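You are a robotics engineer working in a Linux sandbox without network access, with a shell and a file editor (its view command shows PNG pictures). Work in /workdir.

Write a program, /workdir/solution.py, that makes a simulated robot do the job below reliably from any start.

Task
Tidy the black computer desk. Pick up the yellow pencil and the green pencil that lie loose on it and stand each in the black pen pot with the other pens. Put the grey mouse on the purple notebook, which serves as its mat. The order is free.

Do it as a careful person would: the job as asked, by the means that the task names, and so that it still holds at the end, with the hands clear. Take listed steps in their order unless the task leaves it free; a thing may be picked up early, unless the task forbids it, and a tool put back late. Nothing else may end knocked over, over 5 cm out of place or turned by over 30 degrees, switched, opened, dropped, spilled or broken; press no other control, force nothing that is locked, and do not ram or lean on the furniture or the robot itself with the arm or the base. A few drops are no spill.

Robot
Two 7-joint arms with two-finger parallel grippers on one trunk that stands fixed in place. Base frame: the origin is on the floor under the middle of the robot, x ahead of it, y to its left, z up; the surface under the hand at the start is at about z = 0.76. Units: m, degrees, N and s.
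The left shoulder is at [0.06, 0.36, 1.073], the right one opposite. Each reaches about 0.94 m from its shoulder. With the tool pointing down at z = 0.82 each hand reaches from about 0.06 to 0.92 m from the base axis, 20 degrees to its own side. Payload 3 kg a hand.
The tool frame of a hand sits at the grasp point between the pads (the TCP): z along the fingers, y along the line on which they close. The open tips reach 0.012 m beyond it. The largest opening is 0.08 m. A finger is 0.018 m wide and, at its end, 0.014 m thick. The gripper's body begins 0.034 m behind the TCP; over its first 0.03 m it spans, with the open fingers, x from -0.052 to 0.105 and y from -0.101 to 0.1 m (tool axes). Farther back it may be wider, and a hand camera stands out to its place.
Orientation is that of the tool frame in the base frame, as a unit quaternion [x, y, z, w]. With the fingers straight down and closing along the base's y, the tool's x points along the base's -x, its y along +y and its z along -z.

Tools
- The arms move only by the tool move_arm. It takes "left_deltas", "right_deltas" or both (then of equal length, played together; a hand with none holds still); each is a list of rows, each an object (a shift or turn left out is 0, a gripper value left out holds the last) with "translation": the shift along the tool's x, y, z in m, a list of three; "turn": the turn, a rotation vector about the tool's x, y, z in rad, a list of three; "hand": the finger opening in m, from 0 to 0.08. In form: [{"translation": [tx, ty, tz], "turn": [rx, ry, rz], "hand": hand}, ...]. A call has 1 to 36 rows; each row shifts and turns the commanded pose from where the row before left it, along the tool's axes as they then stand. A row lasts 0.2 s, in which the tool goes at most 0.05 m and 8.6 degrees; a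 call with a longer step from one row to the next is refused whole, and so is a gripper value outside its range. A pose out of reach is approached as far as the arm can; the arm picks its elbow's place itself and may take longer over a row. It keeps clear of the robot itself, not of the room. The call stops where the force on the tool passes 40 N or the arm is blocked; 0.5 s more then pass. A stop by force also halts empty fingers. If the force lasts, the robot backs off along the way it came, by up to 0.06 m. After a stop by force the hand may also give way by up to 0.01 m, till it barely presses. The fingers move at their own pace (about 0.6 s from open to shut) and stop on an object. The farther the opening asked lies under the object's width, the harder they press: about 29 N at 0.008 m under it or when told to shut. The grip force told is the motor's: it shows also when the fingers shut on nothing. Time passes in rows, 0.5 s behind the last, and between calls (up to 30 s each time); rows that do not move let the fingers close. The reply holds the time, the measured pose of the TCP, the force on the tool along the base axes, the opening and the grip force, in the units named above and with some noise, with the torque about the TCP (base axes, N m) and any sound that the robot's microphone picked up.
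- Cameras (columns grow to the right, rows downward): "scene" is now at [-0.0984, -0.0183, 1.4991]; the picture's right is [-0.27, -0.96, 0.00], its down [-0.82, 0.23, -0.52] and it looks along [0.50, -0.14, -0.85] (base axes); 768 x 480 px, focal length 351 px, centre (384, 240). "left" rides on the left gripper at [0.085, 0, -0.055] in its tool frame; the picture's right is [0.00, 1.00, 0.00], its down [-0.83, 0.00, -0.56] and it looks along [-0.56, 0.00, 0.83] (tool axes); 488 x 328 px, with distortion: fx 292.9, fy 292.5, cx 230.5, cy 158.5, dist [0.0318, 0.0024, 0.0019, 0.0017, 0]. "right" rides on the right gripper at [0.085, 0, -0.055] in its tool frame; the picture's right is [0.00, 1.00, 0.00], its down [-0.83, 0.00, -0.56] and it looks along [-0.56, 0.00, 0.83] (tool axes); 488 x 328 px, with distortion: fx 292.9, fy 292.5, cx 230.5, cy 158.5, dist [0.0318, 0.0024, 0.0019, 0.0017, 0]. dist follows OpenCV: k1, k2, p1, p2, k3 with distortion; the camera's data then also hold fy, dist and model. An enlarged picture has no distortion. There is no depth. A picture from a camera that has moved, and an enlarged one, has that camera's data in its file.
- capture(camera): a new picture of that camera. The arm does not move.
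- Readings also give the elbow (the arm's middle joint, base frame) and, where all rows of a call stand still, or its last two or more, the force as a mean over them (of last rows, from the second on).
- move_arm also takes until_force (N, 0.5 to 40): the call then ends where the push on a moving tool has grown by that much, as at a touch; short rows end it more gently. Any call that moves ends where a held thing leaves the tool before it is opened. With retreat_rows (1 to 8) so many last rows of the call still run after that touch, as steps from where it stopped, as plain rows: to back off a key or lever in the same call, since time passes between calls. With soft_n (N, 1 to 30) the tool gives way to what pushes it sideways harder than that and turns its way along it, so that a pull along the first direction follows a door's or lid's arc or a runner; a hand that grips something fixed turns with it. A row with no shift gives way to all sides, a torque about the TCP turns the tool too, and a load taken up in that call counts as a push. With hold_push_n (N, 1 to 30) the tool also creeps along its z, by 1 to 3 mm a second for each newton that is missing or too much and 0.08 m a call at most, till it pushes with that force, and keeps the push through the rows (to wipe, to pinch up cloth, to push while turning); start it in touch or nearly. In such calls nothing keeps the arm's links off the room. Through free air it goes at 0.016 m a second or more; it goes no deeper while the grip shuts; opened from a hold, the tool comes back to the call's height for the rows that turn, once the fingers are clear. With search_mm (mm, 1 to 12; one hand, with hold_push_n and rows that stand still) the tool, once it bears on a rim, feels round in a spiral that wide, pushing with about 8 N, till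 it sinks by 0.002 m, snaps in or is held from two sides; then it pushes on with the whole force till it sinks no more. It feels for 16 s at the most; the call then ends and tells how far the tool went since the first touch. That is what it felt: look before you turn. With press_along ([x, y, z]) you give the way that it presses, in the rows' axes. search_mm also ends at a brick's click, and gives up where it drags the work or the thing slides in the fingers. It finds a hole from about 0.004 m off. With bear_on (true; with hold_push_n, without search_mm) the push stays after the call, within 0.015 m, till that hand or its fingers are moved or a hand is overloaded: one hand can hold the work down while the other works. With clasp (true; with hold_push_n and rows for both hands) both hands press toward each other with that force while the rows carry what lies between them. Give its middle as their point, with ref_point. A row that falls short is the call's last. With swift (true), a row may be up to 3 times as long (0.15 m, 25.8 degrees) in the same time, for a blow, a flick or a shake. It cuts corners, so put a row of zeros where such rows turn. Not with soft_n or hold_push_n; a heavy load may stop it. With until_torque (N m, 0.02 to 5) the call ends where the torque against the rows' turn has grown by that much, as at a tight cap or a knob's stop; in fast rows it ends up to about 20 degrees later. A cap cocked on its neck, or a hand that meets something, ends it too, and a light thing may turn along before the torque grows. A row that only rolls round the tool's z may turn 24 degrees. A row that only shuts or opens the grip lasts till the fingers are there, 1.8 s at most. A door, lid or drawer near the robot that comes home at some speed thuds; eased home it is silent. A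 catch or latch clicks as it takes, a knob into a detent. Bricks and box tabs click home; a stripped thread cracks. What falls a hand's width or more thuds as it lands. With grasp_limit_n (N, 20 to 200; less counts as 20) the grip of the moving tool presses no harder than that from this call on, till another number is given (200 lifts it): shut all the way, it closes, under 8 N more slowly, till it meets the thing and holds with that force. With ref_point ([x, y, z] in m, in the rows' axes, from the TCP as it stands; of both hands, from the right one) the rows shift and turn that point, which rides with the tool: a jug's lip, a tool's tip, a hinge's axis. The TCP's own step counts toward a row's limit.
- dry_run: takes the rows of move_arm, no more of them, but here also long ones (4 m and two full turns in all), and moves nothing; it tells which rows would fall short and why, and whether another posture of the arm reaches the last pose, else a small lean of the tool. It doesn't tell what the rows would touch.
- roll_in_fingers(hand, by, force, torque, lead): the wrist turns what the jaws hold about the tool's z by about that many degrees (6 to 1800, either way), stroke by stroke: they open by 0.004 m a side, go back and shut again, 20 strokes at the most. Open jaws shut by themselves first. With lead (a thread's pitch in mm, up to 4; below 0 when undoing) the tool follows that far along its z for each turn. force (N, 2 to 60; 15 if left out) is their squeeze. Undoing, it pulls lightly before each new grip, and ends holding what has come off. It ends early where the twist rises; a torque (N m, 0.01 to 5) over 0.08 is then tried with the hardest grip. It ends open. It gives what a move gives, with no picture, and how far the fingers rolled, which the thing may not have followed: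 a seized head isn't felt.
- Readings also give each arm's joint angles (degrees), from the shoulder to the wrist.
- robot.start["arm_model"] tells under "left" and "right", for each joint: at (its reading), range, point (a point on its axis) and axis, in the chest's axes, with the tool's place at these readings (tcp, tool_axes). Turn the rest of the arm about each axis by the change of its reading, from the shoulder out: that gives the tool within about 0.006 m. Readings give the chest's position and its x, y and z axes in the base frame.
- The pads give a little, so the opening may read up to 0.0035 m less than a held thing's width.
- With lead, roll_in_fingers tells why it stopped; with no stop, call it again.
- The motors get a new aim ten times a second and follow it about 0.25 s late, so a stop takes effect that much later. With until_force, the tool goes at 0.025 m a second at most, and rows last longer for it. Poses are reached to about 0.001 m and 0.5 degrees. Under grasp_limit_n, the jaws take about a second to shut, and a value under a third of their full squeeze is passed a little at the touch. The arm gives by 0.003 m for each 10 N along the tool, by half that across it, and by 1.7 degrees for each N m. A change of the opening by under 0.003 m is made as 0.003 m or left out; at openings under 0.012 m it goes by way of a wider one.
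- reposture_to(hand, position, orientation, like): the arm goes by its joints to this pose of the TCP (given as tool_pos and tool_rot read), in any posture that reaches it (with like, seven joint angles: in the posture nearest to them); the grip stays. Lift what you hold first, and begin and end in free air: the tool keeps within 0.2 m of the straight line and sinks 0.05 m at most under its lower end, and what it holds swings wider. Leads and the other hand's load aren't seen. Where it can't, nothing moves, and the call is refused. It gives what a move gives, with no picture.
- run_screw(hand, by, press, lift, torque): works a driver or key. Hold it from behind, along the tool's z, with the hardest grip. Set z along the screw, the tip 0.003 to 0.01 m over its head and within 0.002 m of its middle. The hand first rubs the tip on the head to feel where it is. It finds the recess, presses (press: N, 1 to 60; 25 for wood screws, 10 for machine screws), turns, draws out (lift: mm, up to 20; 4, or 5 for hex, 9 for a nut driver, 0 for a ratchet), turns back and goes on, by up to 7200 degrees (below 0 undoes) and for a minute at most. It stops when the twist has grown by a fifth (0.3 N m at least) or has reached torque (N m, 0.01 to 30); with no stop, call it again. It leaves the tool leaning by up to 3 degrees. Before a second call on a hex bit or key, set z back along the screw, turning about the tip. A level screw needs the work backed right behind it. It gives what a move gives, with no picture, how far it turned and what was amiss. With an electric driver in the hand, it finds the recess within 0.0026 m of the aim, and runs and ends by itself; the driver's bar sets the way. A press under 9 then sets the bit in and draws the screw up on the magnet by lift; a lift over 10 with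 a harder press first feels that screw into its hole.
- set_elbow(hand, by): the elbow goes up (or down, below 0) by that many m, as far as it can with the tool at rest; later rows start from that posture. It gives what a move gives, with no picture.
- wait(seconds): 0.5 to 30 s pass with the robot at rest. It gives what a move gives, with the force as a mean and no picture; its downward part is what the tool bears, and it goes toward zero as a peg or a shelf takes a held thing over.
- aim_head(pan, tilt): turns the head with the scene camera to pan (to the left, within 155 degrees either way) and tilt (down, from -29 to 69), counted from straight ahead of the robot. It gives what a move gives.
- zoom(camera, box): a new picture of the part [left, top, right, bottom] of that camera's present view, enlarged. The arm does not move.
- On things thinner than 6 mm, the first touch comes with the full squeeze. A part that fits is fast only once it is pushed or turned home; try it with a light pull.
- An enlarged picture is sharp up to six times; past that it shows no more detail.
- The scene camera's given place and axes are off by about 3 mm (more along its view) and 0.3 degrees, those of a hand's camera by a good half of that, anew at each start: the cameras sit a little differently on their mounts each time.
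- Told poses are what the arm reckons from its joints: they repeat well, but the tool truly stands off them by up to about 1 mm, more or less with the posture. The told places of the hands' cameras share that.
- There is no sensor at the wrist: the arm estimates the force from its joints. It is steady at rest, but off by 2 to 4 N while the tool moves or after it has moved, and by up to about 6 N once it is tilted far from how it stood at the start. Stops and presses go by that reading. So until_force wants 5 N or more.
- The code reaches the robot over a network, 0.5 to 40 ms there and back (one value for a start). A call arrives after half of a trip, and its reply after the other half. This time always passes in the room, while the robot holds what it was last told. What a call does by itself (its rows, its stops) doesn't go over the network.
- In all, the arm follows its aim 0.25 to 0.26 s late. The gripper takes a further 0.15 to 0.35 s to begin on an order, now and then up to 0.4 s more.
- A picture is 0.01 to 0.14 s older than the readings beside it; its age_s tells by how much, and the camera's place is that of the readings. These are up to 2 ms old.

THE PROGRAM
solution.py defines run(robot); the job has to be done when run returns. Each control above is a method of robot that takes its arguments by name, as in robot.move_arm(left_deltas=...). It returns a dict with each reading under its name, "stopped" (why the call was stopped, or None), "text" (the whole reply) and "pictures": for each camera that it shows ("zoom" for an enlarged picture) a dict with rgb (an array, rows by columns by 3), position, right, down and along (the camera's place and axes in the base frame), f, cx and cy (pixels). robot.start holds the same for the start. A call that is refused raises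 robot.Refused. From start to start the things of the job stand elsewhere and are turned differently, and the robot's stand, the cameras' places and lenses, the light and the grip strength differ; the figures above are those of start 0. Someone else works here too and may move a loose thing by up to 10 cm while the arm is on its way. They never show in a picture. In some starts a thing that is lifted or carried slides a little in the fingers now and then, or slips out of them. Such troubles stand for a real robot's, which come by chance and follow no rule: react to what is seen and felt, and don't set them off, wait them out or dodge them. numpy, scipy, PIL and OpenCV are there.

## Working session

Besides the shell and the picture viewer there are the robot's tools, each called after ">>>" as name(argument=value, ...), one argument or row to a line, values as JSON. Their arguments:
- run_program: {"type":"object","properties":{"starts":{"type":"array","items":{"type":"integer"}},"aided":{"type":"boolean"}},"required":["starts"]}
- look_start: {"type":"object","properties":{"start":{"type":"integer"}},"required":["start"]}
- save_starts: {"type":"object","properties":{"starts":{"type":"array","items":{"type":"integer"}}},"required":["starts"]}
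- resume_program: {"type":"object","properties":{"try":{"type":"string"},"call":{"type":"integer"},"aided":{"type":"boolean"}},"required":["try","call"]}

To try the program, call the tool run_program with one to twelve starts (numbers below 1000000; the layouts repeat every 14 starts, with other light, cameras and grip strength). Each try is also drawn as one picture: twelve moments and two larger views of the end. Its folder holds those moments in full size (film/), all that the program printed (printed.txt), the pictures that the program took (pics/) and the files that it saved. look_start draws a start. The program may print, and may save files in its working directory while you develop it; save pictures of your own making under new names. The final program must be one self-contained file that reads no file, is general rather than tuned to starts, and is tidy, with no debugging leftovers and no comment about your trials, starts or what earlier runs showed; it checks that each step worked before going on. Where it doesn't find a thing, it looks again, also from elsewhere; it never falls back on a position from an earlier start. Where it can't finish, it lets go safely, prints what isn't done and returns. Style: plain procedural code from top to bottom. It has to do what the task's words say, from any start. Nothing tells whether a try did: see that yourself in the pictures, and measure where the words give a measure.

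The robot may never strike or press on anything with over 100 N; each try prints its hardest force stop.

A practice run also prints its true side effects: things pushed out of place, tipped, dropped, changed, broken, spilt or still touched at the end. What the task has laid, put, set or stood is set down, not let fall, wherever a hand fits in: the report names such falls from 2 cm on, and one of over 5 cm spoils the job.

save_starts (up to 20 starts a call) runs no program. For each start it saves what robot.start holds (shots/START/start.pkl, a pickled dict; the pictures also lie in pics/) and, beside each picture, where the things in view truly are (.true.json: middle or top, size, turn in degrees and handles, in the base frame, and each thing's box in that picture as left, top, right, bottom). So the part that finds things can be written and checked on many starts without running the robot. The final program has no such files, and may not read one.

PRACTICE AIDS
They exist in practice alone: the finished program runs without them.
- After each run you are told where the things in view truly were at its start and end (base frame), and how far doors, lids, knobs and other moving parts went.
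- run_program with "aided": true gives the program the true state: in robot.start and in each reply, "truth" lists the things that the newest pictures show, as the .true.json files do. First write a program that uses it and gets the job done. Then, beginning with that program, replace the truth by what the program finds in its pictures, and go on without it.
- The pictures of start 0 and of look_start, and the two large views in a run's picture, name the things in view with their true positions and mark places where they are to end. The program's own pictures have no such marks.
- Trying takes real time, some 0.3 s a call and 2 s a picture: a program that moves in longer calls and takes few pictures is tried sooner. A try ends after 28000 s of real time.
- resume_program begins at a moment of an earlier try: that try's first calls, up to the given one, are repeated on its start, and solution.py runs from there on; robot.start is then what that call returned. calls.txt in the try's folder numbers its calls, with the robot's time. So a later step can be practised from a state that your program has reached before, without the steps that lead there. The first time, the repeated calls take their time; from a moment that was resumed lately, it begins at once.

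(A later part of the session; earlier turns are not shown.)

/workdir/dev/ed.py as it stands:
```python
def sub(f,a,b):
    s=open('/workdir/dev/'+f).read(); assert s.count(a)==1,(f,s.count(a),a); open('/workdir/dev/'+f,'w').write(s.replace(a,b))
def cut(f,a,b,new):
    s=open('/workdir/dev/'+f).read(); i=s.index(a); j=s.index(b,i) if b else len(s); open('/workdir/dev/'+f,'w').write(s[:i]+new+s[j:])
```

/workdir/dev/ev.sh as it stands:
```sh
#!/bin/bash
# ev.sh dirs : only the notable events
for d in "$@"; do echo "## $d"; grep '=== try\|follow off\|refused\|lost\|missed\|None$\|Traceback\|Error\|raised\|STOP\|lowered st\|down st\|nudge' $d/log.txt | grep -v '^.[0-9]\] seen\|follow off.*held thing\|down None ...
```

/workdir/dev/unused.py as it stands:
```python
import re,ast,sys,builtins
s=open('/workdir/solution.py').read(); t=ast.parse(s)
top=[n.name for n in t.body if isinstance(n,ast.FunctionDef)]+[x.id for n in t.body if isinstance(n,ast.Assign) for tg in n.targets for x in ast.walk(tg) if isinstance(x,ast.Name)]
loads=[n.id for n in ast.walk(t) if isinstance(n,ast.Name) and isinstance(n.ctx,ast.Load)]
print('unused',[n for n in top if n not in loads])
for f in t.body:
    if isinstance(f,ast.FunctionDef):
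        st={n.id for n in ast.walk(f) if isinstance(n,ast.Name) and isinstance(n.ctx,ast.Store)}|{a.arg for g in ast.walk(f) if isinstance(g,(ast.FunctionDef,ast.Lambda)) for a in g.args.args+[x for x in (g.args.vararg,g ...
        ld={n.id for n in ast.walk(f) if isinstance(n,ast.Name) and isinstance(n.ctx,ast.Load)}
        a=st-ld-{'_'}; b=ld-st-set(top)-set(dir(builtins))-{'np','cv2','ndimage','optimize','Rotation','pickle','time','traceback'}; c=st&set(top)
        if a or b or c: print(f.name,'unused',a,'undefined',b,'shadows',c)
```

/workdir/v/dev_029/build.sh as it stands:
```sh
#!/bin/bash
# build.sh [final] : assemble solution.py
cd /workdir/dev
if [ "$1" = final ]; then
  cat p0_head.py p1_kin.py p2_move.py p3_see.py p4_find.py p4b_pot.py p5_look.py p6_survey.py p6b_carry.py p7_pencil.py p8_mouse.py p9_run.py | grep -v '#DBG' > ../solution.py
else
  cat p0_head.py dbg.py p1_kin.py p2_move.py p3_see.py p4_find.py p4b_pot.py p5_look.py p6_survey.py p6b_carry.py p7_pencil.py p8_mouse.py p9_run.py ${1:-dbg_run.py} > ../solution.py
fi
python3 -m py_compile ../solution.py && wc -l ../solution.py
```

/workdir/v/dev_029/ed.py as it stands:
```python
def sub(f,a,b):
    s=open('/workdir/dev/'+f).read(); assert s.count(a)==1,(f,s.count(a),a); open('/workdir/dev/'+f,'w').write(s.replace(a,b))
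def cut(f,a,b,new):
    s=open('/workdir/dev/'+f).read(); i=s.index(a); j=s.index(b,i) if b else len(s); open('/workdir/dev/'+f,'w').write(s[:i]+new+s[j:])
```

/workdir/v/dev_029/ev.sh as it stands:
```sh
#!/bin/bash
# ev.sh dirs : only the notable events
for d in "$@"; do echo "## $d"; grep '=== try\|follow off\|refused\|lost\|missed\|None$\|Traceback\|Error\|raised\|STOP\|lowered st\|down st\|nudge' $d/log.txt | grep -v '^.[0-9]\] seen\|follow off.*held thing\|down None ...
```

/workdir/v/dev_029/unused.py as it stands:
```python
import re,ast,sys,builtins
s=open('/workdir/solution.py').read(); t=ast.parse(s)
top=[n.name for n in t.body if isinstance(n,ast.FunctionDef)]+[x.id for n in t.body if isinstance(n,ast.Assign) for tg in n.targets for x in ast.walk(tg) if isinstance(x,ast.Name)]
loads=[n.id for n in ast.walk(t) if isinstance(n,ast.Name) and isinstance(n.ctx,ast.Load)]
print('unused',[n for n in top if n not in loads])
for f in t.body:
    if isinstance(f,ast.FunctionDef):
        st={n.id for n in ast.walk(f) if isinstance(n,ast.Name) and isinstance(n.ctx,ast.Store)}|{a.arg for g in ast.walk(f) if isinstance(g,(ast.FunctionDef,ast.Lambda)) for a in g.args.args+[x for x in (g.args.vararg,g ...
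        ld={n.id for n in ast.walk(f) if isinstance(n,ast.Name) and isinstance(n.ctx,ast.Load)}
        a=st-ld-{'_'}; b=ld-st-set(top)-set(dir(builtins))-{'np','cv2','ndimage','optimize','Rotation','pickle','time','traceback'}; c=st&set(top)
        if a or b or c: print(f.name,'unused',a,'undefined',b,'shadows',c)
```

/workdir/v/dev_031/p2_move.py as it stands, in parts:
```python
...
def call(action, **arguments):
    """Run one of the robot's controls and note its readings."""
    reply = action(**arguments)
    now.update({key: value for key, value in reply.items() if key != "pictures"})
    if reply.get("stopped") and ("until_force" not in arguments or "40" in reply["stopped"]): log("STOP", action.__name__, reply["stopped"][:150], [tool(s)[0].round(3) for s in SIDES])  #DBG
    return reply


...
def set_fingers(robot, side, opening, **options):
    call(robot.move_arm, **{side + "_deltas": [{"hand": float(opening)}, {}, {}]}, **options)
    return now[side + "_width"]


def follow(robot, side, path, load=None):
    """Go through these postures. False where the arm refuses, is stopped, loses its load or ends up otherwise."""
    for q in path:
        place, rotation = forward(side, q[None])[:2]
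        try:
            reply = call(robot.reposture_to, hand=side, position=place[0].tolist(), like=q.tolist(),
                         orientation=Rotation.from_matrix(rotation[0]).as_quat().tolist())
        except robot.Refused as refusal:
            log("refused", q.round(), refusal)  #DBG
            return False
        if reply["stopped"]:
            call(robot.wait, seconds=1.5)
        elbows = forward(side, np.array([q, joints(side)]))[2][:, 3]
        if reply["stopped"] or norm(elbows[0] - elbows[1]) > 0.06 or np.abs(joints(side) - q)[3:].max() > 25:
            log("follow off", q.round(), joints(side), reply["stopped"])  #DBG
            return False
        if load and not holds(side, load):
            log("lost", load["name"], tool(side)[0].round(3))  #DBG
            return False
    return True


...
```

```bash
cd /workdir; W=70 dev/ev.sh runs/033_* | cut -c1-330; for d in runs/033_*; do grep 'seen keyboard.*err' $d/log.txt | tail -2 | sed 's/.*\] \([0-9.]* err\)/\1/; s/tilt.*//' | tr '\n' '>'; echo; done
```

```text
## runs/033_start84
 [38] seen yellow None [38] seen green None
[43] === try yellow
[166] === try green
[277] === try mouse
## runs/033_start85

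[14] === try yellow [43] seen yellow None
[132] === try green
[218] === try mouse
## runs/033_start86

[14] === try yellow [63] STOP call l held thing left the tool; the commanded pose is now t
[77] === try yellow [111] seen yellow None x2
[200] === try green
[291] === try mouse
## runs/033_start87

[12] === try yellow [42] seen yellow None [50] raised [0 0]
[125] === try green [157] STOP call l held thing left the tool; the commanded pose is now
[177] === try green
[264] === try mouse
## runs/033_start88

[13] === try yellow
[118] === try green
[231] === try mouse
## runs/033_start90

[12] === try yellow [64] STOP call r held thing left the tool; the commanded pose is now t
[79] === try yellow [96] raised [22 21]
[177] === try green
[309] === try mouse
## runs/033_start91

[12] === try yellow
[128] === try green [182] seen green None
[273] === try mouse
## runs/033_start92

[13] === try yellow
[118] === try green [146] raised [1 1]
[229] === try mouse
## runs/033_start93

[12] === try yellow
[118] === try green [133] seen green None
[209] === try mouse
## runs/033_start94

[14] === try yellow [52] seen yellow None
[128] === try green
[240] === try mouse
## runs/033_start95

[12] === try yellow [58] seen yellow None
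[148] === try green
[267] === try mouse [364] STOP call stopped in row 1 (right hand): the force on the tool p
## runs/033_start96

[12] === try yellow
[131] === try green
[224] === try mouse
0.84 err [-6  0] yaw -0 >1.0 err [ 1 -1] yaw 0 >
0.84 err [-3 -4] yaw -0 >0.82 err [ 1 -1] yaw 1 >
0.82 err [2 0] yaw -0 >1.0 err [1 1] yaw 0 >
0.71 err [15  1] yaw -0 >0.88 err [0 1] yaw -0 >
0.86 err [6 1] yaw -0 >0.99 err [2 0] yaw -0 >
0.74 err [9 2] yaw -0 >0.96 err [0 0] yaw 0 >
0.93 err [-6 -6] yaw -0 >0.99 err [0 0] yaw 0 >
0.64 err [  8 -10] yaw 0 >0.93 err [0 1] yaw -0 >
0.85 err [ 2 -3] yaw -0 >0.74 err [1 2] yaw -0 >
0.83 err [12  1] yaw -0 >0.85 err [1 2] yaw 0 >
0.84 err [-2 -2] yaw 0 >0.94 err [3 0] yaw 0 >
0.81 err [-4  5] yaw 0 >0.84 err [ 0 -3] yaw -0 >
```

```bash
cd /workdir; awk '/try mouse/{f=1} f' runs/033_start95/log.txt | sed 's/np.float64//g' | cut -c1-260 | tail -24; grep -n '' runs/033_start95/calls.txt | tail -22 | cut -c1-260
```

```text
[302] notebook fit 0.88 None
[302] seen notebook [0.683 0.193 0.76 ] 0.88 err [ 3 -2] yaw -1 tilt 0
[304] path right [((6.9), 0, 9)]
[316] pic 36 right 
[316] seen mouse [ 0.59  -0.462  0.76 ] 1.15 err [1 0] yaw -1 tilt 0
[316] path right [((5.1), 0, 5)]
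[323] pic 37 right 
[323] mouse there 0.59
[326] down [-1.  1. -2.]
[328] shut 0.0624 41.2
[329] path right [((9.7), 0, 20), ((9.6), 1, 20), ((10.2), 2, 20), ((11.1), 3, 20), ((11.2), 4, 20), ((10.9), 5, 20)]
[356] pic 38 right 
[356] pic 39 scene 
[356] notebook fit 0.43 0.34
[356] inhand mouse true [11.   0.  -6.4] model [ 0.9 -0.5 -4.9] w 0.0624 tilt 0 z [0.803, 0.841]
[356] seen notebook [0.683 0.193 0.76 ] 0.88 err [ 3 -2] yaw -1 tilt 0
[363] touch 6 None [0.4 0.6 3.4] [1.3, 2.0, 0.1]
[364] STOP call stopped in row 1 (right hand): the force on the tool passed its limit at 40 N (the readings are from after the stop); the commanded pose is now the me [array([0.386, 0.409, 1.263]), array([0.694, 0.194, 0.788])]
[365] path right [((1.9), 0, 3)]
[371] pic 40 right 
[371] seen mouse [0.684 0.194 0.773] 1.14 err [1 0] yaw -2 tilt 0
[371] notebook fit 0.76 None
[371] seen notebook [0.683 0.193 0.76 ] 0.76 err [ 3 -2] yaw -0 tilt 0
[371] path right [((4.2), 0, 9)]
249:249 354.0 s reposture_to
250:250 355.2 s reposture_to
251:251 356.4 s reposture_to
252:252 356.4 s capture
253:253 356.5 s zoom
254:254 357.7 s move_arm
255:255 362.7 s move_arm
256:256 363.8 s move_arm
257:257 365.1 s move_arm
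258:258 367.2 s reposture_to
259:259 369.1 s reposture_to
260:260 371.0 s reposture_to
261:261 371.0 s capture
262:262 373.8 s reposture_to
263:263 374.9 s reposture_to
264:264 376.1 s reposture_to
265:265 378.1 s reposture_to
266:266 379.9 s reposture_to
267:267 380.8 s reposture_to
268:268 381.9 s reposture_to
269:269 382.9 s reposture_to
270:270 384.0 s reposture_to
```

```bash
cd /workdir; cat dev/p4b_pot.py; grep -n 'set_fingers' dev/p*.py; python3 dev/unused.py; dev/build.sh final; awk 'length>130' solution.py | wc -l; awk 'length>120' solution.py | wc -l; python3 -m pyflakes solution.py 2>&1 | head; dev/build.sh
```

```text
# ---------------------------------------------------------------- the pot and what stands in it

def ring_score(picture, centres):
    """How clearly the pot's rim and foot show in a picture, for these places of its middle."""
    radial = heading(np.arange(72) * np.pi / 36)
    tangent = np.cross(UP, radial)
    total = 0
    for radius, z, weight in ((POT_RADIUS, POT_RIM - 0.001, 1), (POT_RADIUS - 0.003, POT_RIM, 0.7), (POT_RADIUS, DESK_Z + 0.002, 0.4)):
        ring = centres[..., None, :] * [1, 1, 0] + radius * radial + z * UP
        across, along = (sample(picture, picture["light"], ring + step) - sample(picture, picture["light"], ring - step)
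                         for step in (0.001 * radial, 0.001 * tangent))
        across = np.abs(ndimage.uniform_filter1d(across, 3, mode="wrap"))
        along = ndimage.uniform_filter1d(np.abs(along), 3, mode="wrap")
        edge = np.maximum(across - 1.5 * along, 0) / (across + along + 0.03)
        total = total + weight * np.mean(edge * sample(picture, picture["clear"], ring), -1)
    return total


def find_pot(picture, guess, reach):
    """The pot's middle within reach of a guess, or None."""
    centres = guess + disc(reach, 0.002)
    scores = ring_score(picture, centres)
    rough = centres[np.argmax(scores)]
    rival = scores[norm(centres - rough) > 0.014].max()
    centres = rough + disc(0.003, 0.0005)
    scores = ring_score(picture, centres)
    log("ring", rough.round(4), round(scores.max(), 2), round(rival, 2))  #DBG
    return centres[np.argmax(scores)] if scores.max() > max(0.42, rival + 0.1) else None


def reconcile(pictures, centres):
    """The pot's middle and the camera's shift on its mount that best explain where each picture shows the pot."""
    rows = [np.c_[np.zeros((3, 2)), 0.35 * np.eye(3)]]
    for picture, centre in zip(pictures, centres):
        sight = centre + 0.07 * UP - picture["position"]
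        rows.append(np.c_[np.eye(2), (np.outer(sight, UP) / sight[2] - np.eye(3))[:2] @ camera_axes(picture).T])
    answer = np.linalg.lstsq(np.vstack(rows), np.r_[0, 0, 0, np.ravel(np.array(centres)[:, :2])], rcond=None)[0]
    return np.r_[answer[:2], DESK_Z], answer[2:]


def spot_pot(picture):
    """Roughly where the pot is, by the red of its pens, or None."""
    places = desk_map(0, 0.01, 0)
    red = likeness(picture, "red")
    scale = pixel_size(picture, world["desk"]["at"])
    column = places[:, :, None] + np.linspace(0.01, 0.135, 8)[:, None] * UP
    scores = np.sqrt(sample(picture, blur(red, 0.015 / scale), column)).mean(-1)
    return places[np.unravel_index(np.argmax(scores), scores.shape)] if scores.max() > 0.15 else None


def disc(radius, cell):
    """A grid of level offsets within a radius."""
    steps = np.arange(-int(radius / cell), int(radius / cell) + 1) * cell
    points = grid(steps, steps, [0])
    return points[norm(points) <= radius]


def fit_stick(pictures, colour, others):
    """The foot and the top of the pen or pencil of a colour in the pot, and how clearly it shows apart from the others."""
    length, radius, first, cap = STICKS[colour]
    centre = world["pot"]["at"] * [1, 1, 0]
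    shares = np.linspace(first, 0.9, 10)
    views = []
    for picture in pictures:
        size = radius / pixel_size(picture, centre + (POT_RIM + 0.02) * UP)
        free = picture["clear"].copy()
        for other, (foot, top) in others.items():
            ends = project(picture, np.array([foot, top])).astype(int).tolist()
            cv2.line(free, *ends, 0, int(2 * size * STICKS[other][1] / radius))
        body = likeness(picture, colour) * free
        top = likeness(picture, cap) * free if cap else 0 * body
        spot = size * (0.5 if cap == "red" else 0.3)
        views.append((picture, blur(body, 0.4 * size) - 0.7 * blur(body, 1.6 * size),
                      np.sqrt(np.maximum(blur(top, spot) - blur(top, 3 * spot), 0))))

    def ends_of(x):
        foot = centre + np.stack([x[..., 0], x[..., 1], np.full(x.shape[:-1], POT_FLOOR)], -1)
        rim = centre + np.stack([x[..., 2], x[..., 3], np.full(x.shape[:-1], POT_RIM)], -1)
        return foot, foot + length * unit(rim - foot)

    def score(x):
        foot, top = ends_of(x)
        line = foot[..., None, :] + shares[:, None] * (top - foot)[..., None, :]
        outside = np.maximum(norm(x.reshape(x.shape[:-1] + (2, 2))) - POT_BORE + radius - 0.003, 0).sum(-1)
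        return np.mean([sample(picture, body, line) @ (shares / shares.sum()) + 0.6 * sample(picture, cap, top)
                        for picture, body, cap in views], 0) - 30 * outside

    feet, rims = (disc(POT_BORE - radius + 0.002, cell)[:, :2] for cell in (0.007, 0.003))
    tries = np.c_[np.repeat(feet, len(rims), 0), np.tile(rims, (len(feet), 1))]
    best, value = refine(score, tries[np.argmax(score(tries))], [0.004, 0.004, 0.002, 0.002])
    return np.array(ends_of(best)), value


dev/p2_move.py:35:def set_fingers(robot, side, opening, **options):
dev/p6b_carry.py:5:    set_fingers(robot, side, 0)
dev/p6b_carry.py:12:    set_fingers(robot, side, opening)
dev/p6b_carry.py:59:    set_fingers(robot, side, min(load["width"] + 0.017, WIDE_OPEN))
dev/p7_pencil.py:73:    set_fingers(robot, side, 0)
dev/p7_pencil.py:86:    set_fingers(robot, side, PENCIL_OPENING)
dev/p7_pencil.py:128:    set_fingers(robot, side, PENCIL_OPENING)
dev/p7_pencil.py:236:                set_fingers(robot, side, PENCIL_OPENING)
dev/p8_mouse.py:32:    set_fingers(robot, side, WIDE_OPEN)
unused ['in_view']
find_notebook unused set() undefined {'guess'} shadows set()
1852 ../solution.py
10
35
python3.13: No module named pyflakes
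1926 ../solution.py
```

```bash
cd /workdir/dev; python3 - <<'E'
from ed import *
cut('p2_move.py','def set_fingers','def follow','''def set_fingers(robot, side, opening):
    """Open or shut the fingers; once more if a stop has halted them."""
    for _ in range(2):
        if not call(robot.move_arm, **{side + "_deltas": [{"hand": float(opening)}, {}, {}]})["stopped"]:
            break


''')
E
cd ..; dev/build.sh final; awk 'length>120 {print FILENAME":"NR": "length": "$0}' solution.py; dev/build.sh
```

```text
1854 ../solution.py
solution.py:25: 122: # What may stand in the pot, by colour: length, radius, the share of the length where the colour begins, the top's colour.
solution.py:225: 126:     return np.vstack([box_points(low, high, 0.036) for low, high in hand_boxes(opening)] + ([load["points"]] if load else []))
solution.py:284: 132:     home = np.minimum(0.24 - segment_distance(flat, foot, foot + 0.3 * heading(arms[side]["home"])), points[..., 2] - DESK_Z - 0.15)
solution.py:330: 129:     promise = np.where((stretch < 0.8) & (room > 0.008), costs + 3 * shortfall(room, 0.05) + 2 * ramp(stretch, 0.7, 0.8), np.inf)
solution.py:403: 121:     """The cost of a way clear of everything to a goal posture, and its postures, or None. A load goes in short steps."""
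solution.py:407: 125:     count = int(np.clip(max(sweep / 12, way / 0.025) + 2, 2, 20) if load else np.clip(max(sweep / 22, way / 0.1) + 2, 4, 10))
solution.py:413: 122:         return strain(side, np.vstack([np.linspace(path[:-1], path[1:], 4, False, axis=1).reshape(-1, 7), goal]), load)[1]
solution.py:432: 126:         legs = steps * (rates[1:] + rates[:-1].swapaxes(1, 2)) / 2 + 20 * steps ** 2 + (lack[1:] > 0) * (20 + 1000 * lack[1:])
solution.py:599: 121:     matrix = np.array([[picture["f"], 0, picture["cx"]], [0, picture.get("fy", picture["f"]), picture["cy"]], [0, 0, 1]])
solution.py:715: 127:         shapes += [centre + radius * unit(grid(*[[-1, 0, 1]] * 3)) for centre, radius in [*zip(centres[0], radii[:-4]), *base]]
solution.py:734: 133:         glint = ramp(cv2.morphologyEx(light, cv2.MORPH_TOPHAT, np.ones((11, 11))), 0.2, 0.7) * ramp(light - np.median(light), 0, 0.3)
solution.py:833: 139:         poses = best_matches([(picture, (detail - 0.03) * picture["clear"])], points, weights, 0.005, 1, np.radians(np.arange(-90, 90, 3)))
solution.py:836: 136:         pairs = posed(pose, np.vstack([level(edge + s * normals, rise) for s in (-reach, reach)])).reshape(pose.shape[:-1] + (2, -1, 3))
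solution.py:841: 122:         near = pose + grid(np.arange(-0.018, 0.019, 0.003), np.arange(-0.018, 0.019, 0.003), np.arange(-0.04, 0.05, 0.02))
solution.py:887: 124:         shell = sample(picture, grey, out_of(mouse, grid(np.linspace(-0.04, 0, 9), np.linspace(-0.014, 0.014, 7), [0.034])))
solution.py:888: 128:         wheel = sample(picture, picture["light"], out_of(mouse, grid(np.linspace(0.022, 0.036, 5), [-0.002, 0, 0.002], [0.03])))
solution.py:894: 137:     matches = best_matches([(picture, relative)], points, np.repeat([1, -1], 2 * len(edge)), 0.004, 4, np.radians(np.arange(0, 180, 10)))
solution.py:910: 136:         across, along, clear = mouse_edge(picture, picture["light"], as_thing(pose_of(mouse) + change, mouse["at"][2] - DESK_Z), 0.0015)
solution.py:923: 123:     """Follow a pencil's paint, and any glare on it, near the line from a to b. Gives its ends and its share of the way."""
solution.py:930: 128:         strip, pale = (sample(picture, image, a + s[:, None, None] * axis + t[:, None] * across) for image in (paint, paleness))
solution.py:1021: 135:     for radius, z, weight in ((POT_RADIUS, POT_RIM - 0.001, 1), (POT_RADIUS - 0.003, POT_RIM, 0.7), (POT_RADIUS, DESK_Z + 0.002, 0.4)):
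solution.py:1071: 123:     """The foot and the top of the pen or pencil of a colour in the pot, and how clearly it shows apart from the others."""
solution.py:1180: 125:     eyes, choice = eyes_around(target, distance * np.array([1, 1.25, 1.6]), [0.05, 0.3, 0.55, 0.8], np.arange(8) * np.pi / 4)
solution.py:1187: 128:     eyes, choice = eyes_around(target, distance * np.array([1, 1.2]), lean * np.array([0.7, 1, 1.3]), np.arange(18) * np.pi / 9)
solution.py:1300: 126:     """Look closely at a thing where it was last seen, then from elsewhere and farther round. Returns the picture, or None."""
solution.py:1482: 122:     costs = near + np.minimum(400 * choice[:, 1], 6) + 8 * np.abs(tilt[:, 0] - np.radians(10)) + 5 * shortfall(gap, 0.008)
solution.py:1490: 140:     share, sign, cover, flip, tilt = grid([0.2, 0.4, 0.6, 0.8], [-1, 1], [0.002, 0.005, 0.009, 0.013], [-1, 1], [0, 0.2, -0.2]).T[..., None]
solution.py:1493: 122:     rotations = turn(aside, tilt[:, 0]) @ np.stack(np.broadcast_arrays(flip * np.cross(UP, along), flip * along, -UP), -1)
solution.py:1538: 124:     """Bring the fingers over a pencil, look again and lower them round it. Returns the load to be, or why there is none."""
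solution.py:1548: 145:         alike = np.flatnonzero((norm(places[:, -1] - places[grasp, -1]) < 0.015) & (rotations[:, -1, :, 2] @ rotations[grasp, -1, :, 2] > 0.999))
solution.py:1613: 130:     gaps = [segment_distance(points, *ends).min(1) - STICKS[colour][1] for colour, ends in world["pot"].get("sticks", {}).items()]
solution.py:1639: 121:     gap = np.min([hand_gap(places + rise * ups, rotations, points, ("pot", load["name"])) for rise in (0, 0.1, 0.19)], 0)
solution.py:1776: 122:     """Carry the mouse over the notebook, see that this is still there, and set the mouse down. Returns whether it did."""
solution.py:1797: 123:     relay, finisher = min((np.min(awkward + [ways[0][0] if ways else 100 for ways in puts[side]]), side) for side in SIDES)
solution.py:1808: 131:     """One try at putting the mouse on the notebook or, the more readily the fewer tries went before, within easier reach of it."""
1928 ../solution.py
```

>>> run_program(
  starts=[98,99,100,101,102,103,104,105,106,107,108,109],
  aided=true,
)

```text
start 98: the program ran to its end; ended at 508 s after 346 calls; force stops 0; side effects: none; picture: runs/034_start98/film.png
truly, at the start (base frame, m): pencil middle [0.339, 0.008, 0.764], turned 87.0 degrees; pen pot middle [0.559, -0.318, 0.809], turned 8.0 degrees; pencil middle [0.575, 0.171, 0.764], turned -78.0 degrees; computer mouse middle [0.406, -0.498, 0.779], turned -103.0 degrees; notebook middle [0.747, 0.091, 0.766], turned -97.0 degrees; pen middle [0.542, -0.296, 0.835], turned -48.0 degrees; pen middle [0.558, -0.298, 0.83], turned -41.0 degrees; marker pen middle [0.545, -0.313, 0.832], turned -114.0 degrees; pen middle [0.549, -0.327, 0.824], turned -22.0 degrees; keyboard middle [0.43, -0.056, 0.773], turned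 -90.0 degrees
truly, at the end (base frame, m): pencil middle [0.563, -0.298, 0.837], turned -62.0 degrees; pen pot middle [0.559, -0.318, 0.809], turned 8.0 degrees; pencil middle [0.566, -0.332, 0.835], turned 112.0 degrees; computer mouse middle [0.745, 0.089, 0.792], turned 102.0 degrees; notebook middle [0.747, 0.091, 0.766], turned -97.0 degrees
All done.

start 99: the program ran to its end; ended at 387 s after 243 calls; force stops 0; side effects: none; picture: runs/034_start99/film.png
truly, at the start (base frame, m): pencil middle [0.325, -0.084, 0.764], turned -90.0 degrees; pen pot middle [0.56, -0.094, 0.809], turned 180.0 degrees; pencil middle [0.365, 0.263, 0.764], turned 177.0 degrees; computer mouse middle [0.555, -0.41, 0.779], turned 115.0 degrees; notebook middle [0.699, 0.194, 0.766], turned -68.0 degrees; pen middle [0.573, -0.119, 0.835], turned 116.0 degrees; pen middle [0.532, -0.093, 0.835], turned 2.0 degrees; marker pen middle [0.577, -0.096, 0.831], turned -73.0 degrees; pen middle [0.545, -0.07, 0.835], turned -60.0 degrees; keyboard middle [0.43, -0.034, 0.773], turned -90.0 degrees
truly, at the end (base frame, m): pencil middle [0.569, -0.108, 0.837], turned -39.0 degrees; pen pot middle [0.56, -0.094, 0.809], turned -180.0 degrees; pencil middle [0.555, -0.07, 0.838], turned -28.0 degrees; computer mouse middle [0.703, 0.192, 0.792], turned -89.0 degrees; notebook middle [0.699, 0.194, 0.766], turned -68.0 degrees
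All done.

start 100: the program ran to its end; ended at 331 s after 217 calls; force stops 0; side effects: none; picture: runs/034_start100/film.png
truly, at the start (base frame, m): pencil middle [0.275, -0.127, 0.764], turned -90.0 degrees; pen pot middle [0.529, -0.043, 0.809], turned -17.0 degrees; pencil middle [0.35, 0.273, 0.764], turned 67.0 degrees; computer mouse middle [0.367, -0.388, 0.779], turned -12.0 degrees; notebook middle [0.618, 0.228, 0.766], turned -130.0 degrees; pen middle [0.537, -0.071, 0.835], turned 103.0 degrees; pen middle [0.556, -0.052, 0.835], turned 165.0 degrees; marker pen middle [0.514, -0.036, 0.831], turned 90.0 degrees; pen middle [0.523, -0.016, 0.835], turned -81.0 degrees; keyboard middle [0.38, -0.077, 0.773], turned -90.0 degrees
truly, at the end (base frame, m): pencil middle [0.541, -0.033, 0.835], turned -118.0 degrees; pen pot middle [0.529, -0.043, 0.809], turned -17.0 degrees; pencil middle [0.506, -0.065, 0.849], turned 51.0 degrees; computer mouse middle [0.617, 0.223, 0.792], turned 71.0 degrees; notebook middle [0.618, 0.228, 0.766], turned -130.0 degrees
All done.

start 101: the program ran to its end; ended at 277 s after 184 calls; force stops 0; side effects: none; picture: runs/034_start101/film.png
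truly, at the start (base frame, m): pencil middle [0.372, 0.056, 0.764], turned 83.0 degrees; pen pot middle [0.61, -0.074, 0.809], turned 76.0 degrees; pencil middle [0.544, 0.39, 0.764], turned 5.0 degrees; computer mouse middle [0.458, -0.315, 0.779], turned -164.0 degrees; notebook middle [0.783, 0.289, 0.766], turned -124.0 degrees; pen middle [0.61, -0.083, 0.823], turned 150.0 degrees; pen middle [0.601, -0.076, 0.823], turned 61.0 degrees; marker pen middle [0.627, -0.079, 0.83], turned -155.0 degrees; pen middle [0.608, -0.063, 0.823], turned -16.0 degrees; keyboard middle [0.48, 0.073, 0.773], turned -90.0 degrees
truly, at the end (base frame, m): pencil middle [0.579, -0.067, 0.848], turned -51.0 degrees; pen pot middle [0.61, -0.074, 0.809], turned 76.0 degrees; pencil middle [0.617, -0.043, 0.85], turned 100.0 degrees; computer mouse middle [0.781, 0.286, 0.792], turned -104.0 degrees; notebook middle [0.783, 0.289, 0.766], turned -124.0 degrees
All done.

start 102: the program ran to its end; ended at 510 s after 360 calls; force stops 0; side effects: none; picture: runs/034_start102/film.png
truly, at the start (base frame, m): pencil middle [0.275, -0.073, 0.764], turned -99.0 degrees; pen pot middle [0.506, -0.109, 0.809], turned 101.0 degrees; pencil middle [0.432, 0.353, 0.764], turned 70.0 degrees; computer mouse middle [0.447, -0.31, 0.779], turned -116.0 degrees; notebook middle [0.59, 0.142, 0.766], turned -16.0 degrees; pen middle [0.484, -0.127, 0.835], turned 37.0 degrees; marker pen middle [0.507, -0.126, 0.831], turned -153.0 degrees; pen middle [0.502, -0.081, 0.835], turned -77.0 degrees; pen middle [0.527, -0.09, 0.835], turned -139.0 degrees; keyboard middle [0.38, -0.004, 0.773], turned -90.0 degrees
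truly, at the end (base frame, m): pencil middle [0.517, -0.13, 0.838], turned 66.0 degrees; pen pot middle [0.506, -0.109, 0.809], turned 101.0 degrees; pencil middle [0.493, -0.088, 0.842], turned -85.0 degrees; computer mouse middle [0.566, 0.172, 0.792], turned 166.0 degrees; notebook middle [0.59, 0.142, 0.766], turned -16.0 degrees
All done.

start 103: the program ran to its end; ended at 347 s after 241 calls; force stops 0; side effects: none; picture: runs/034_start103/film.png
truly, at the start (base frame, m): pencil middle [0.344, -0.479, 0.764], turned 55.0 degrees; pen pot middle [0.462, -0.684, 0.809], turned 135.0 degrees; pencil middle [0.68, -0.416, 0.764], turned -29.0 degrees; notebook middle [0.698, -0.689, 0.766], turned 34.0 degrees; pen middle [0.443, -0.663, 0.835], turned -43.0 degrees; pen middle [0.468, -0.656, 0.835], turned -105.0 degrees; keyboard middle [0.412, -0.549, 0.773], turned -135.0 degrees; pen middle [0.454, -0.711, 0.835], turned 71.0 degrees; marker pen middle [0.472, -0.697, 0.831], turned -118.0 degrees
truly, at the end (base frame, m): pencil middle [0.435, -0.672, 0.848], turned 121.0 degrees; pen pot middle [0.462, -0.684, 0.809], turned 135.0 degrees; pencil middle [0.451, -0.695, 0.834], turned 45.0 degrees; computer mouse middle [0.703, -0.69, 0.792], turned 156.0 degrees; notebook middle [0.698, -0.689, 0.766], turned 34.0 degrees
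All done.

start 104: the program ran to its end; ended at 647 s after 407 calls; force stops 0; side effects: none; picture: runs/034_start104/film.png
truly, at the start (base frame, m): pencil middle [0.325, -0.132, 0.764], turned -90.0 degrees; pen pot middle [0.559, -0.228, 0.809], turned 76.0 degrees; pencil middle [0.509, 0.214, 0.764], turned -137.0 degrees; computer mouse middle [0.561, -0.432, 0.779], turned -150.0 degrees; notebook middle [0.756, 0.2, 0.766], turned -46.0 degrees; pen middle [0.586, -0.219, 0.835], turned -164.0 degrees; pen middle [0.532, -0.235, 0.835], turned 12.0 degrees; pen middle [0.567, -0.201, 0.835], turned -102.0 degrees; marker pen middle [0.553, -0.244, 0.831], turned -177.0 degrees
truly, at the end (base frame, m): pencil middle [0.55, -0.215, 0.835], turned -55.0 degrees; pen pot middle [0.559, -0.228, 0.809], turned 76.0 degrees; pencil middle [0.534, -0.225, 0.85], turned 54.0 degrees; computer mouse middle [0.649, -0.444, 0.779], turned -126.0 degrees; notebook middle [0.756, 0.2, 0.766], turned -46.0 degrees
Not done: the mouse is not on the notebook.

start 105: the program ran to its end; ended at 342 s after 231 calls; force stops 0; side effects: none; picture: runs/034_start105/film.png
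truly, at the start (base frame, m): pencil middle [0.325, -0.178, 0.764], turned -90.0 degrees; pen pot middle [0.56, -0.188, 0.809], turned -180.0 degrees; pencil middle [0.329, 0.134, 0.764], turned -80.0 degrees; computer mouse middle [0.58, -0.488, 0.779], turned 180.0 degrees; notebook middle [0.65, 0.071, 0.766], turned -100.0 degrees; pen middle [0.532, -0.187, 0.835], turned 1.0 degrees; pen middle [0.573, -0.213, 0.835], turned 116.0 degrees; pen middle [0.545, -0.164, 0.835], turned -61.0 degrees; marker pen middle [0.576, -0.19, 0.831], turned -74.0 degrees; keyboard middle [0.43, -0.128, 0.773], turned -90.0 degrees
truly, at the end (base frame, m): pencil middle [0.54, -0.212, 0.85], turned 42.0 degrees; pen pot middle [0.56, -0.188, 0.809], turned -180.0 degrees; pencil middle [0.573, -0.175, 0.836], turned -169.0 degrees; computer mouse middle [0.65, 0.066, 0.792], turned 39.0 degrees; notebook middle [0.65, 0.071, 0.766], turned -100.0 degrees
All done.

start 106: the program ran to its end; ended at 504 s after 342 calls; force stops 0; side effects: none; picture: runs/034_start106/film.png
truly, at the start (base frame, m): pencil middle [0.32, -0.101, 0.764], turned -96.0 degrees; pen pot middle [0.56, -0.186, 0.809], turned -180.0 degrees; pencil middle [0.525, 0.209, 0.764], turned 77.0 degrees; computer mouse middle [0.409, -0.475, 0.779], turned 35.0 degrees; notebook middle [0.691, 0.176, 0.766], turned -164.0 degrees; pen middle [0.573, -0.211, 0.835], turned 116.0 degrees; pen middle [0.532, -0.185, 0.835], turned 1.0 degrees; marker pen middle [0.576, -0.188, 0.831], turned -74.0 degrees; pen middle [0.545, -0.162, 0.835], turned -61.0 degrees; keyboard middle [0.43, -0.126, 0.773], turned -90.0 degrees
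truly, at the end (base frame, m): pencil middle [0.549, -0.215, 0.85], turned -115.0 degrees; pen pot middle [0.56, -0.186, 0.809], turned -180.0 degrees; pencil middle [0.546, -0.193, 0.835], turned 35.0 degrees; computer mouse middle [0.684, 0.174, 0.792], turned -26.0 degrees; notebook middle [0.691, 0.176, 0.766], turned -164.0 degrees
All done.

start 107: the program ran to its end; ended at 333 s after 223 calls; force stops 0; side effects: none; picture: runs/034_start107/film.png
truly, at the start (base frame, m): pencil middle [0.361, -0.263, 0.764], turned 90.0 degrees; pen pot middle [0.61, -0.152, 0.809], turned -180.0 degrees; pencil middle [0.641, 0.272, 0.764], turned 163.0 degrees; computer mouse middle [0.61, -0.445, 0.779], turned 133.0 degrees; notebook middle [0.698, 0.042, 0.766], turned 106.0 degrees; pen middle [0.623, -0.177, 0.835], turned 116.0 degrees; pen middle [0.582, -0.151, 0.835], turned 1.0 degrees; marker pen middle [0.626, -0.154, 0.831], turned -74.0 degrees; pen middle [0.595, -0.128, 0.835], turned -61.0 degrees; keyboard middle [0.48, -0.092, 0.773], turned -90.0 degrees
truly, at the end (base frame, m): pencil middle [0.597, -0.181, 0.849], turned 64.0 degrees; pen pot middle [0.61, -0.152, 0.809], turned -180.0 degrees; pencil middle [0.635, -0.147, 0.842], turned 162.0 degrees; computer mouse middle [0.696, 0.05, 0.792], turned 47.0 degrees; notebook middle [0.698, 0.042, 0.766], turned 106.0 degrees
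All done.

start 108: the program ran to its end; ended at 509 s after 311 calls; force stops 0; side effects: none; picture: runs/034_start108/film.png
truly, at the start (base frame, m): pencil middle [0.375, -0.2, 0.764], turned -90.0 degrees; pen pot middle [0.609, -0.28, 0.809], turned -16.0 degrees; pencil middle [0.538, 0.197, 0.764], turned 23.0 degrees; computer mouse middle [0.634, -0.479, 0.779], turned 116.0 degrees; notebook middle [0.812, 0.098, 0.766], turned 90.0 degrees; pen middle [0.617, -0.308, 0.835], turned 104.0 degrees; pen middle [0.636, -0.289, 0.835], turned 166.0 degrees; pen middle [0.603, -0.253, 0.835], turned -80.0 degrees; marker pen middle [0.593, -0.274, 0.831], turned 91.0 degrees; keyboard middle [0.48, -0.15, 0.773], turned -90.0 degrees
truly, at the end (base frame, m): pencil middle [0.6, -0.295, 0.835], turned 33.0 degrees; pen pot middle [0.609, -0.28, 0.809], turned -16.0 degrees; pencil middle [0.585, -0.274, 0.839], turned -70.0 degrees; computer mouse middle [0.813, 0.103, 0.792], turned -111.0 degrees; notebook middle [0.812, 0.098, 0.766], turned 90.0 degrees
All done.

start 109: the program ran to its end; ended at 347 s after 240 calls; force stops 0; side effects: none; picture: runs/034_start109/film.png
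truly, at the start (base frame, m): pencil middle [0.325, -0.207, 0.764], turned -90.0 degrees; pen pot middle [0.594, -0.078, 0.809], turned -143.0 degrees; pencil middle [0.539, 0.155, 0.764], turned -91.0 degrees; computer mouse middle [0.589, -0.462, 0.779], turned 88.0 degrees; notebook middle [0.68, 0.195, 0.766], turned -26.0 degrees; pen middle [0.567, -0.068, 0.835], turned -23.0 degrees; pen middle [0.571, -0.095, 0.835], turned 39.0 degrees; pen middle [0.62, -0.09, 0.835], turned 153.0 degrees; marker pen middle [0.608, -0.07, 0.831], turned -36.0 degrees; keyboard middle [0.43, -0.157, 0.773], turned -90.0 degrees
truly, at the end (base frame, m): pencil middle [0.601, -0.108, 0.849], turned 100.0 degrees; pen pot middle [0.594, -0.078, 0.809], turned -143.0 degrees; pencil middle [0.587, -0.064, 0.835], turned -82.0 degrees; computer mouse middle [0.684, 0.194, 0.792], turned 94.0 degrees; notebook middle [0.68, 0.195, 0.766], turned -26.0 degrees
All done.
```

```bash
cd /workdir; W=60 dev/ev.sh runs/034_* | cut -c1-300
```

```text
## runs/034_start100

[13] === try yellow
[125] === try green
[241] === try mouse
## runs/034_start101

[14] === try yellow
[107] === try green
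[192] === try mouse
## runs/034_start102

[13] === try yellow [68] STOP call l held thing left the tool; the commanded pos
[89] === try yellow [125] STOP call l held thing left the tool; the commanded po
[141] === try green
[265] === try mouse x2
[402] === try yellow
## runs/034_start103
 [15] seen notebook None x2 [28] seen mouse None
[40] === try yellow
[152] === try green
[258] === try mouse
## runs/034_start104
 [11] seen green None
[16] === try yellow
[137] === try green
[265] === try mouse [312] seen mouse None
[318] === try mouse
## runs/034_start105

[12] === try yellow
[119] === try green
[237] === try mouse
## runs/034_start106

[12] === try yellow [37] seen yellow None x6
[65] === try yellow [87] seen yellow None x3
[190] === try green
[391] === try mouse
## runs/034_start107

[14] === try yellow
[112] === try green [127] seen green None x2
[215] === try mouse
## runs/034_start108

[14] === try yellow
[110] === try green [175] lowered stopped in row 35 (right hand): the force on t
[276] === try mouse [352] follow off [ 46. 18. -26. 154. -19. -11. 31.] [ 40.4
[379] === try mouse [428] STOP call l held thing left the tool; the commanded po
[430] === try mouse
## runs/034_start109

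[12] === try yellow [60] seen yellow None
[138] === try green
[231] === try mouse
## runs/034_start98

[12] === try yellow [58] seen yellow None x2 [90] STOP call l held thing left the tool; the commanded pos
[109] === try yellow
[206] === try green
[339] === try mouse
## runs/034_start99

[14] === try yellow
[122] === try green
[207] === try mouse [285] STOP call r held thing left the tool; the commanded po
[287] === try mouse
```

```bash
cd /workdir; awk '/try mouse/{f=1} f' runs/034_start104/log.txt | sed 's/np.float64//g' | cut -c1-200 | head -64
```

```text
[265] === try mouse
[265] path left [((4.4), 0, 9)]
[277] mouse plan [(100, 'left', (4.4)), ((8.3), 'right', (4.4))] 4.4 left
[292] path right [((3.2), 0, 5)]
[298] pic 37 right 
[298] seen mouse [ 0.562 -0.433  0.76 ] 1.14 err [ 1 -1] yaw -1 tilt 0
[298] path right [((6.4), 0, 2)]
[303] pic 38 right 
[303] mouse there 0.05
[304] path right [((1.5), 0, 2)]
[308] pic 39 right 
[308] seen mouse [ 0.65  -0.445  0.76 ] 0.88 err [ 1 -1] yaw -2 tilt 0
[308] path right [((2.6), 0, 4)]
[312] pic 40 right 
[312] seen mouse None
[312] path right [((3.7), 0, 4)]
[318] pic 41 right 
[318] seen mouse [ 0.648 -0.445  0.76 ] 0.99 err [-1 -1] yaw -1 tilt 0
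[318] === try mouse
[318] path right [((2.3), 0, 6)]
[325] mouse plan [(100, 'left', (5.4)), (100, 'right', (5.4))] 5.4 left
[338] path left [((7.2), 0, 10)]
[351] pic 42 left 
[351] seen mouse [ 0.648 -0.442  0.76 ] 0.88 err [-1  2] yaw -2 tilt 0
[351] === try mouse
[351] path left [((4.6), 0, 10)]
[363] mouse plan [(100, 'left', (6.4)), (100, 'right', (6.4))] 6.4 left
[378] path left [((7.0), 0, 10)]
[391] pic 43 left 
[391] seen mouse [ 0.648 -0.442  0.76 ] 0.88 err [-1  2] yaw -1 tilt 0
[391] === try mouse
[391] path left [((4.6), 0, 10)]
[404] mouse plan [(100, 'left', (7.4)), (100, 'right', (7.4))] 7.4 left
[419] path left [((7.0), 0, 10)]
[431] pic 44 left 
[431] seen mouse [ 0.648 -0.442  0.76 ] 0.88 err [-1  2] yaw -2 tilt 0
[431] === try mouse
[431] path left [((4.5), 0, 10)]
[444] mouse plan [(100, 'left', (8.4)), (100, 'right', (8.4))] 8.4 left
[458] path left [((7.0), 0, 10)]
[471] pic 45 left 
[471] seen mouse [ 0.648 -0.442  0.76 ] 0.88 err [-1  2] yaw -1 tilt 0
[471] === try mouse
[471] path left [((4.7), 0, 10)]
[484] mouse plan [(100, 'left', (9.4)), (100, 'right', (9.4))] 9.4 left
[499] path left [((7.2), 0, 10)]
[512] pic 46 left 
[512] seen mouse [ 0.648 -0.442  0.76 ] 0.88 err [-1  2] yaw -1 tilt 0
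[512] === try mouse
[512] path left [((4.7), 0, 10)]
[525] mouse plan [(100, 'left', (10.4)), (100, 'right', (10.4))] 10.4 left
[540] path left [((7.1), 0, 10)]
[552] pic 47 left 
[552] seen mouse [ 0.648 -0.442  0.76 ] 0.88 err [-1  2] yaw -2 tilt 0
[552] === try mouse
[552] path left [((4.6), 0, 10)]
[565] mouse plan [(100, 'left', (11.4)), (100, 'right', (11.4))] 11.4 left
[580] path left [((7.0), 0, 10)]
[593] pic 48 left 
[593] seen mouse [ 0.648 -0.441  0.76 ] 0.87 err [-1  3] yaw -2 tilt 0
[593] === try mouse
[593] path left [((4.6), 0, 10)]
[606] mouse plan [(100, 'left', (12.4)), (100, 'right', (12.4))] 12.4 left
[621] path left [((7.0), 0, 10)]
```

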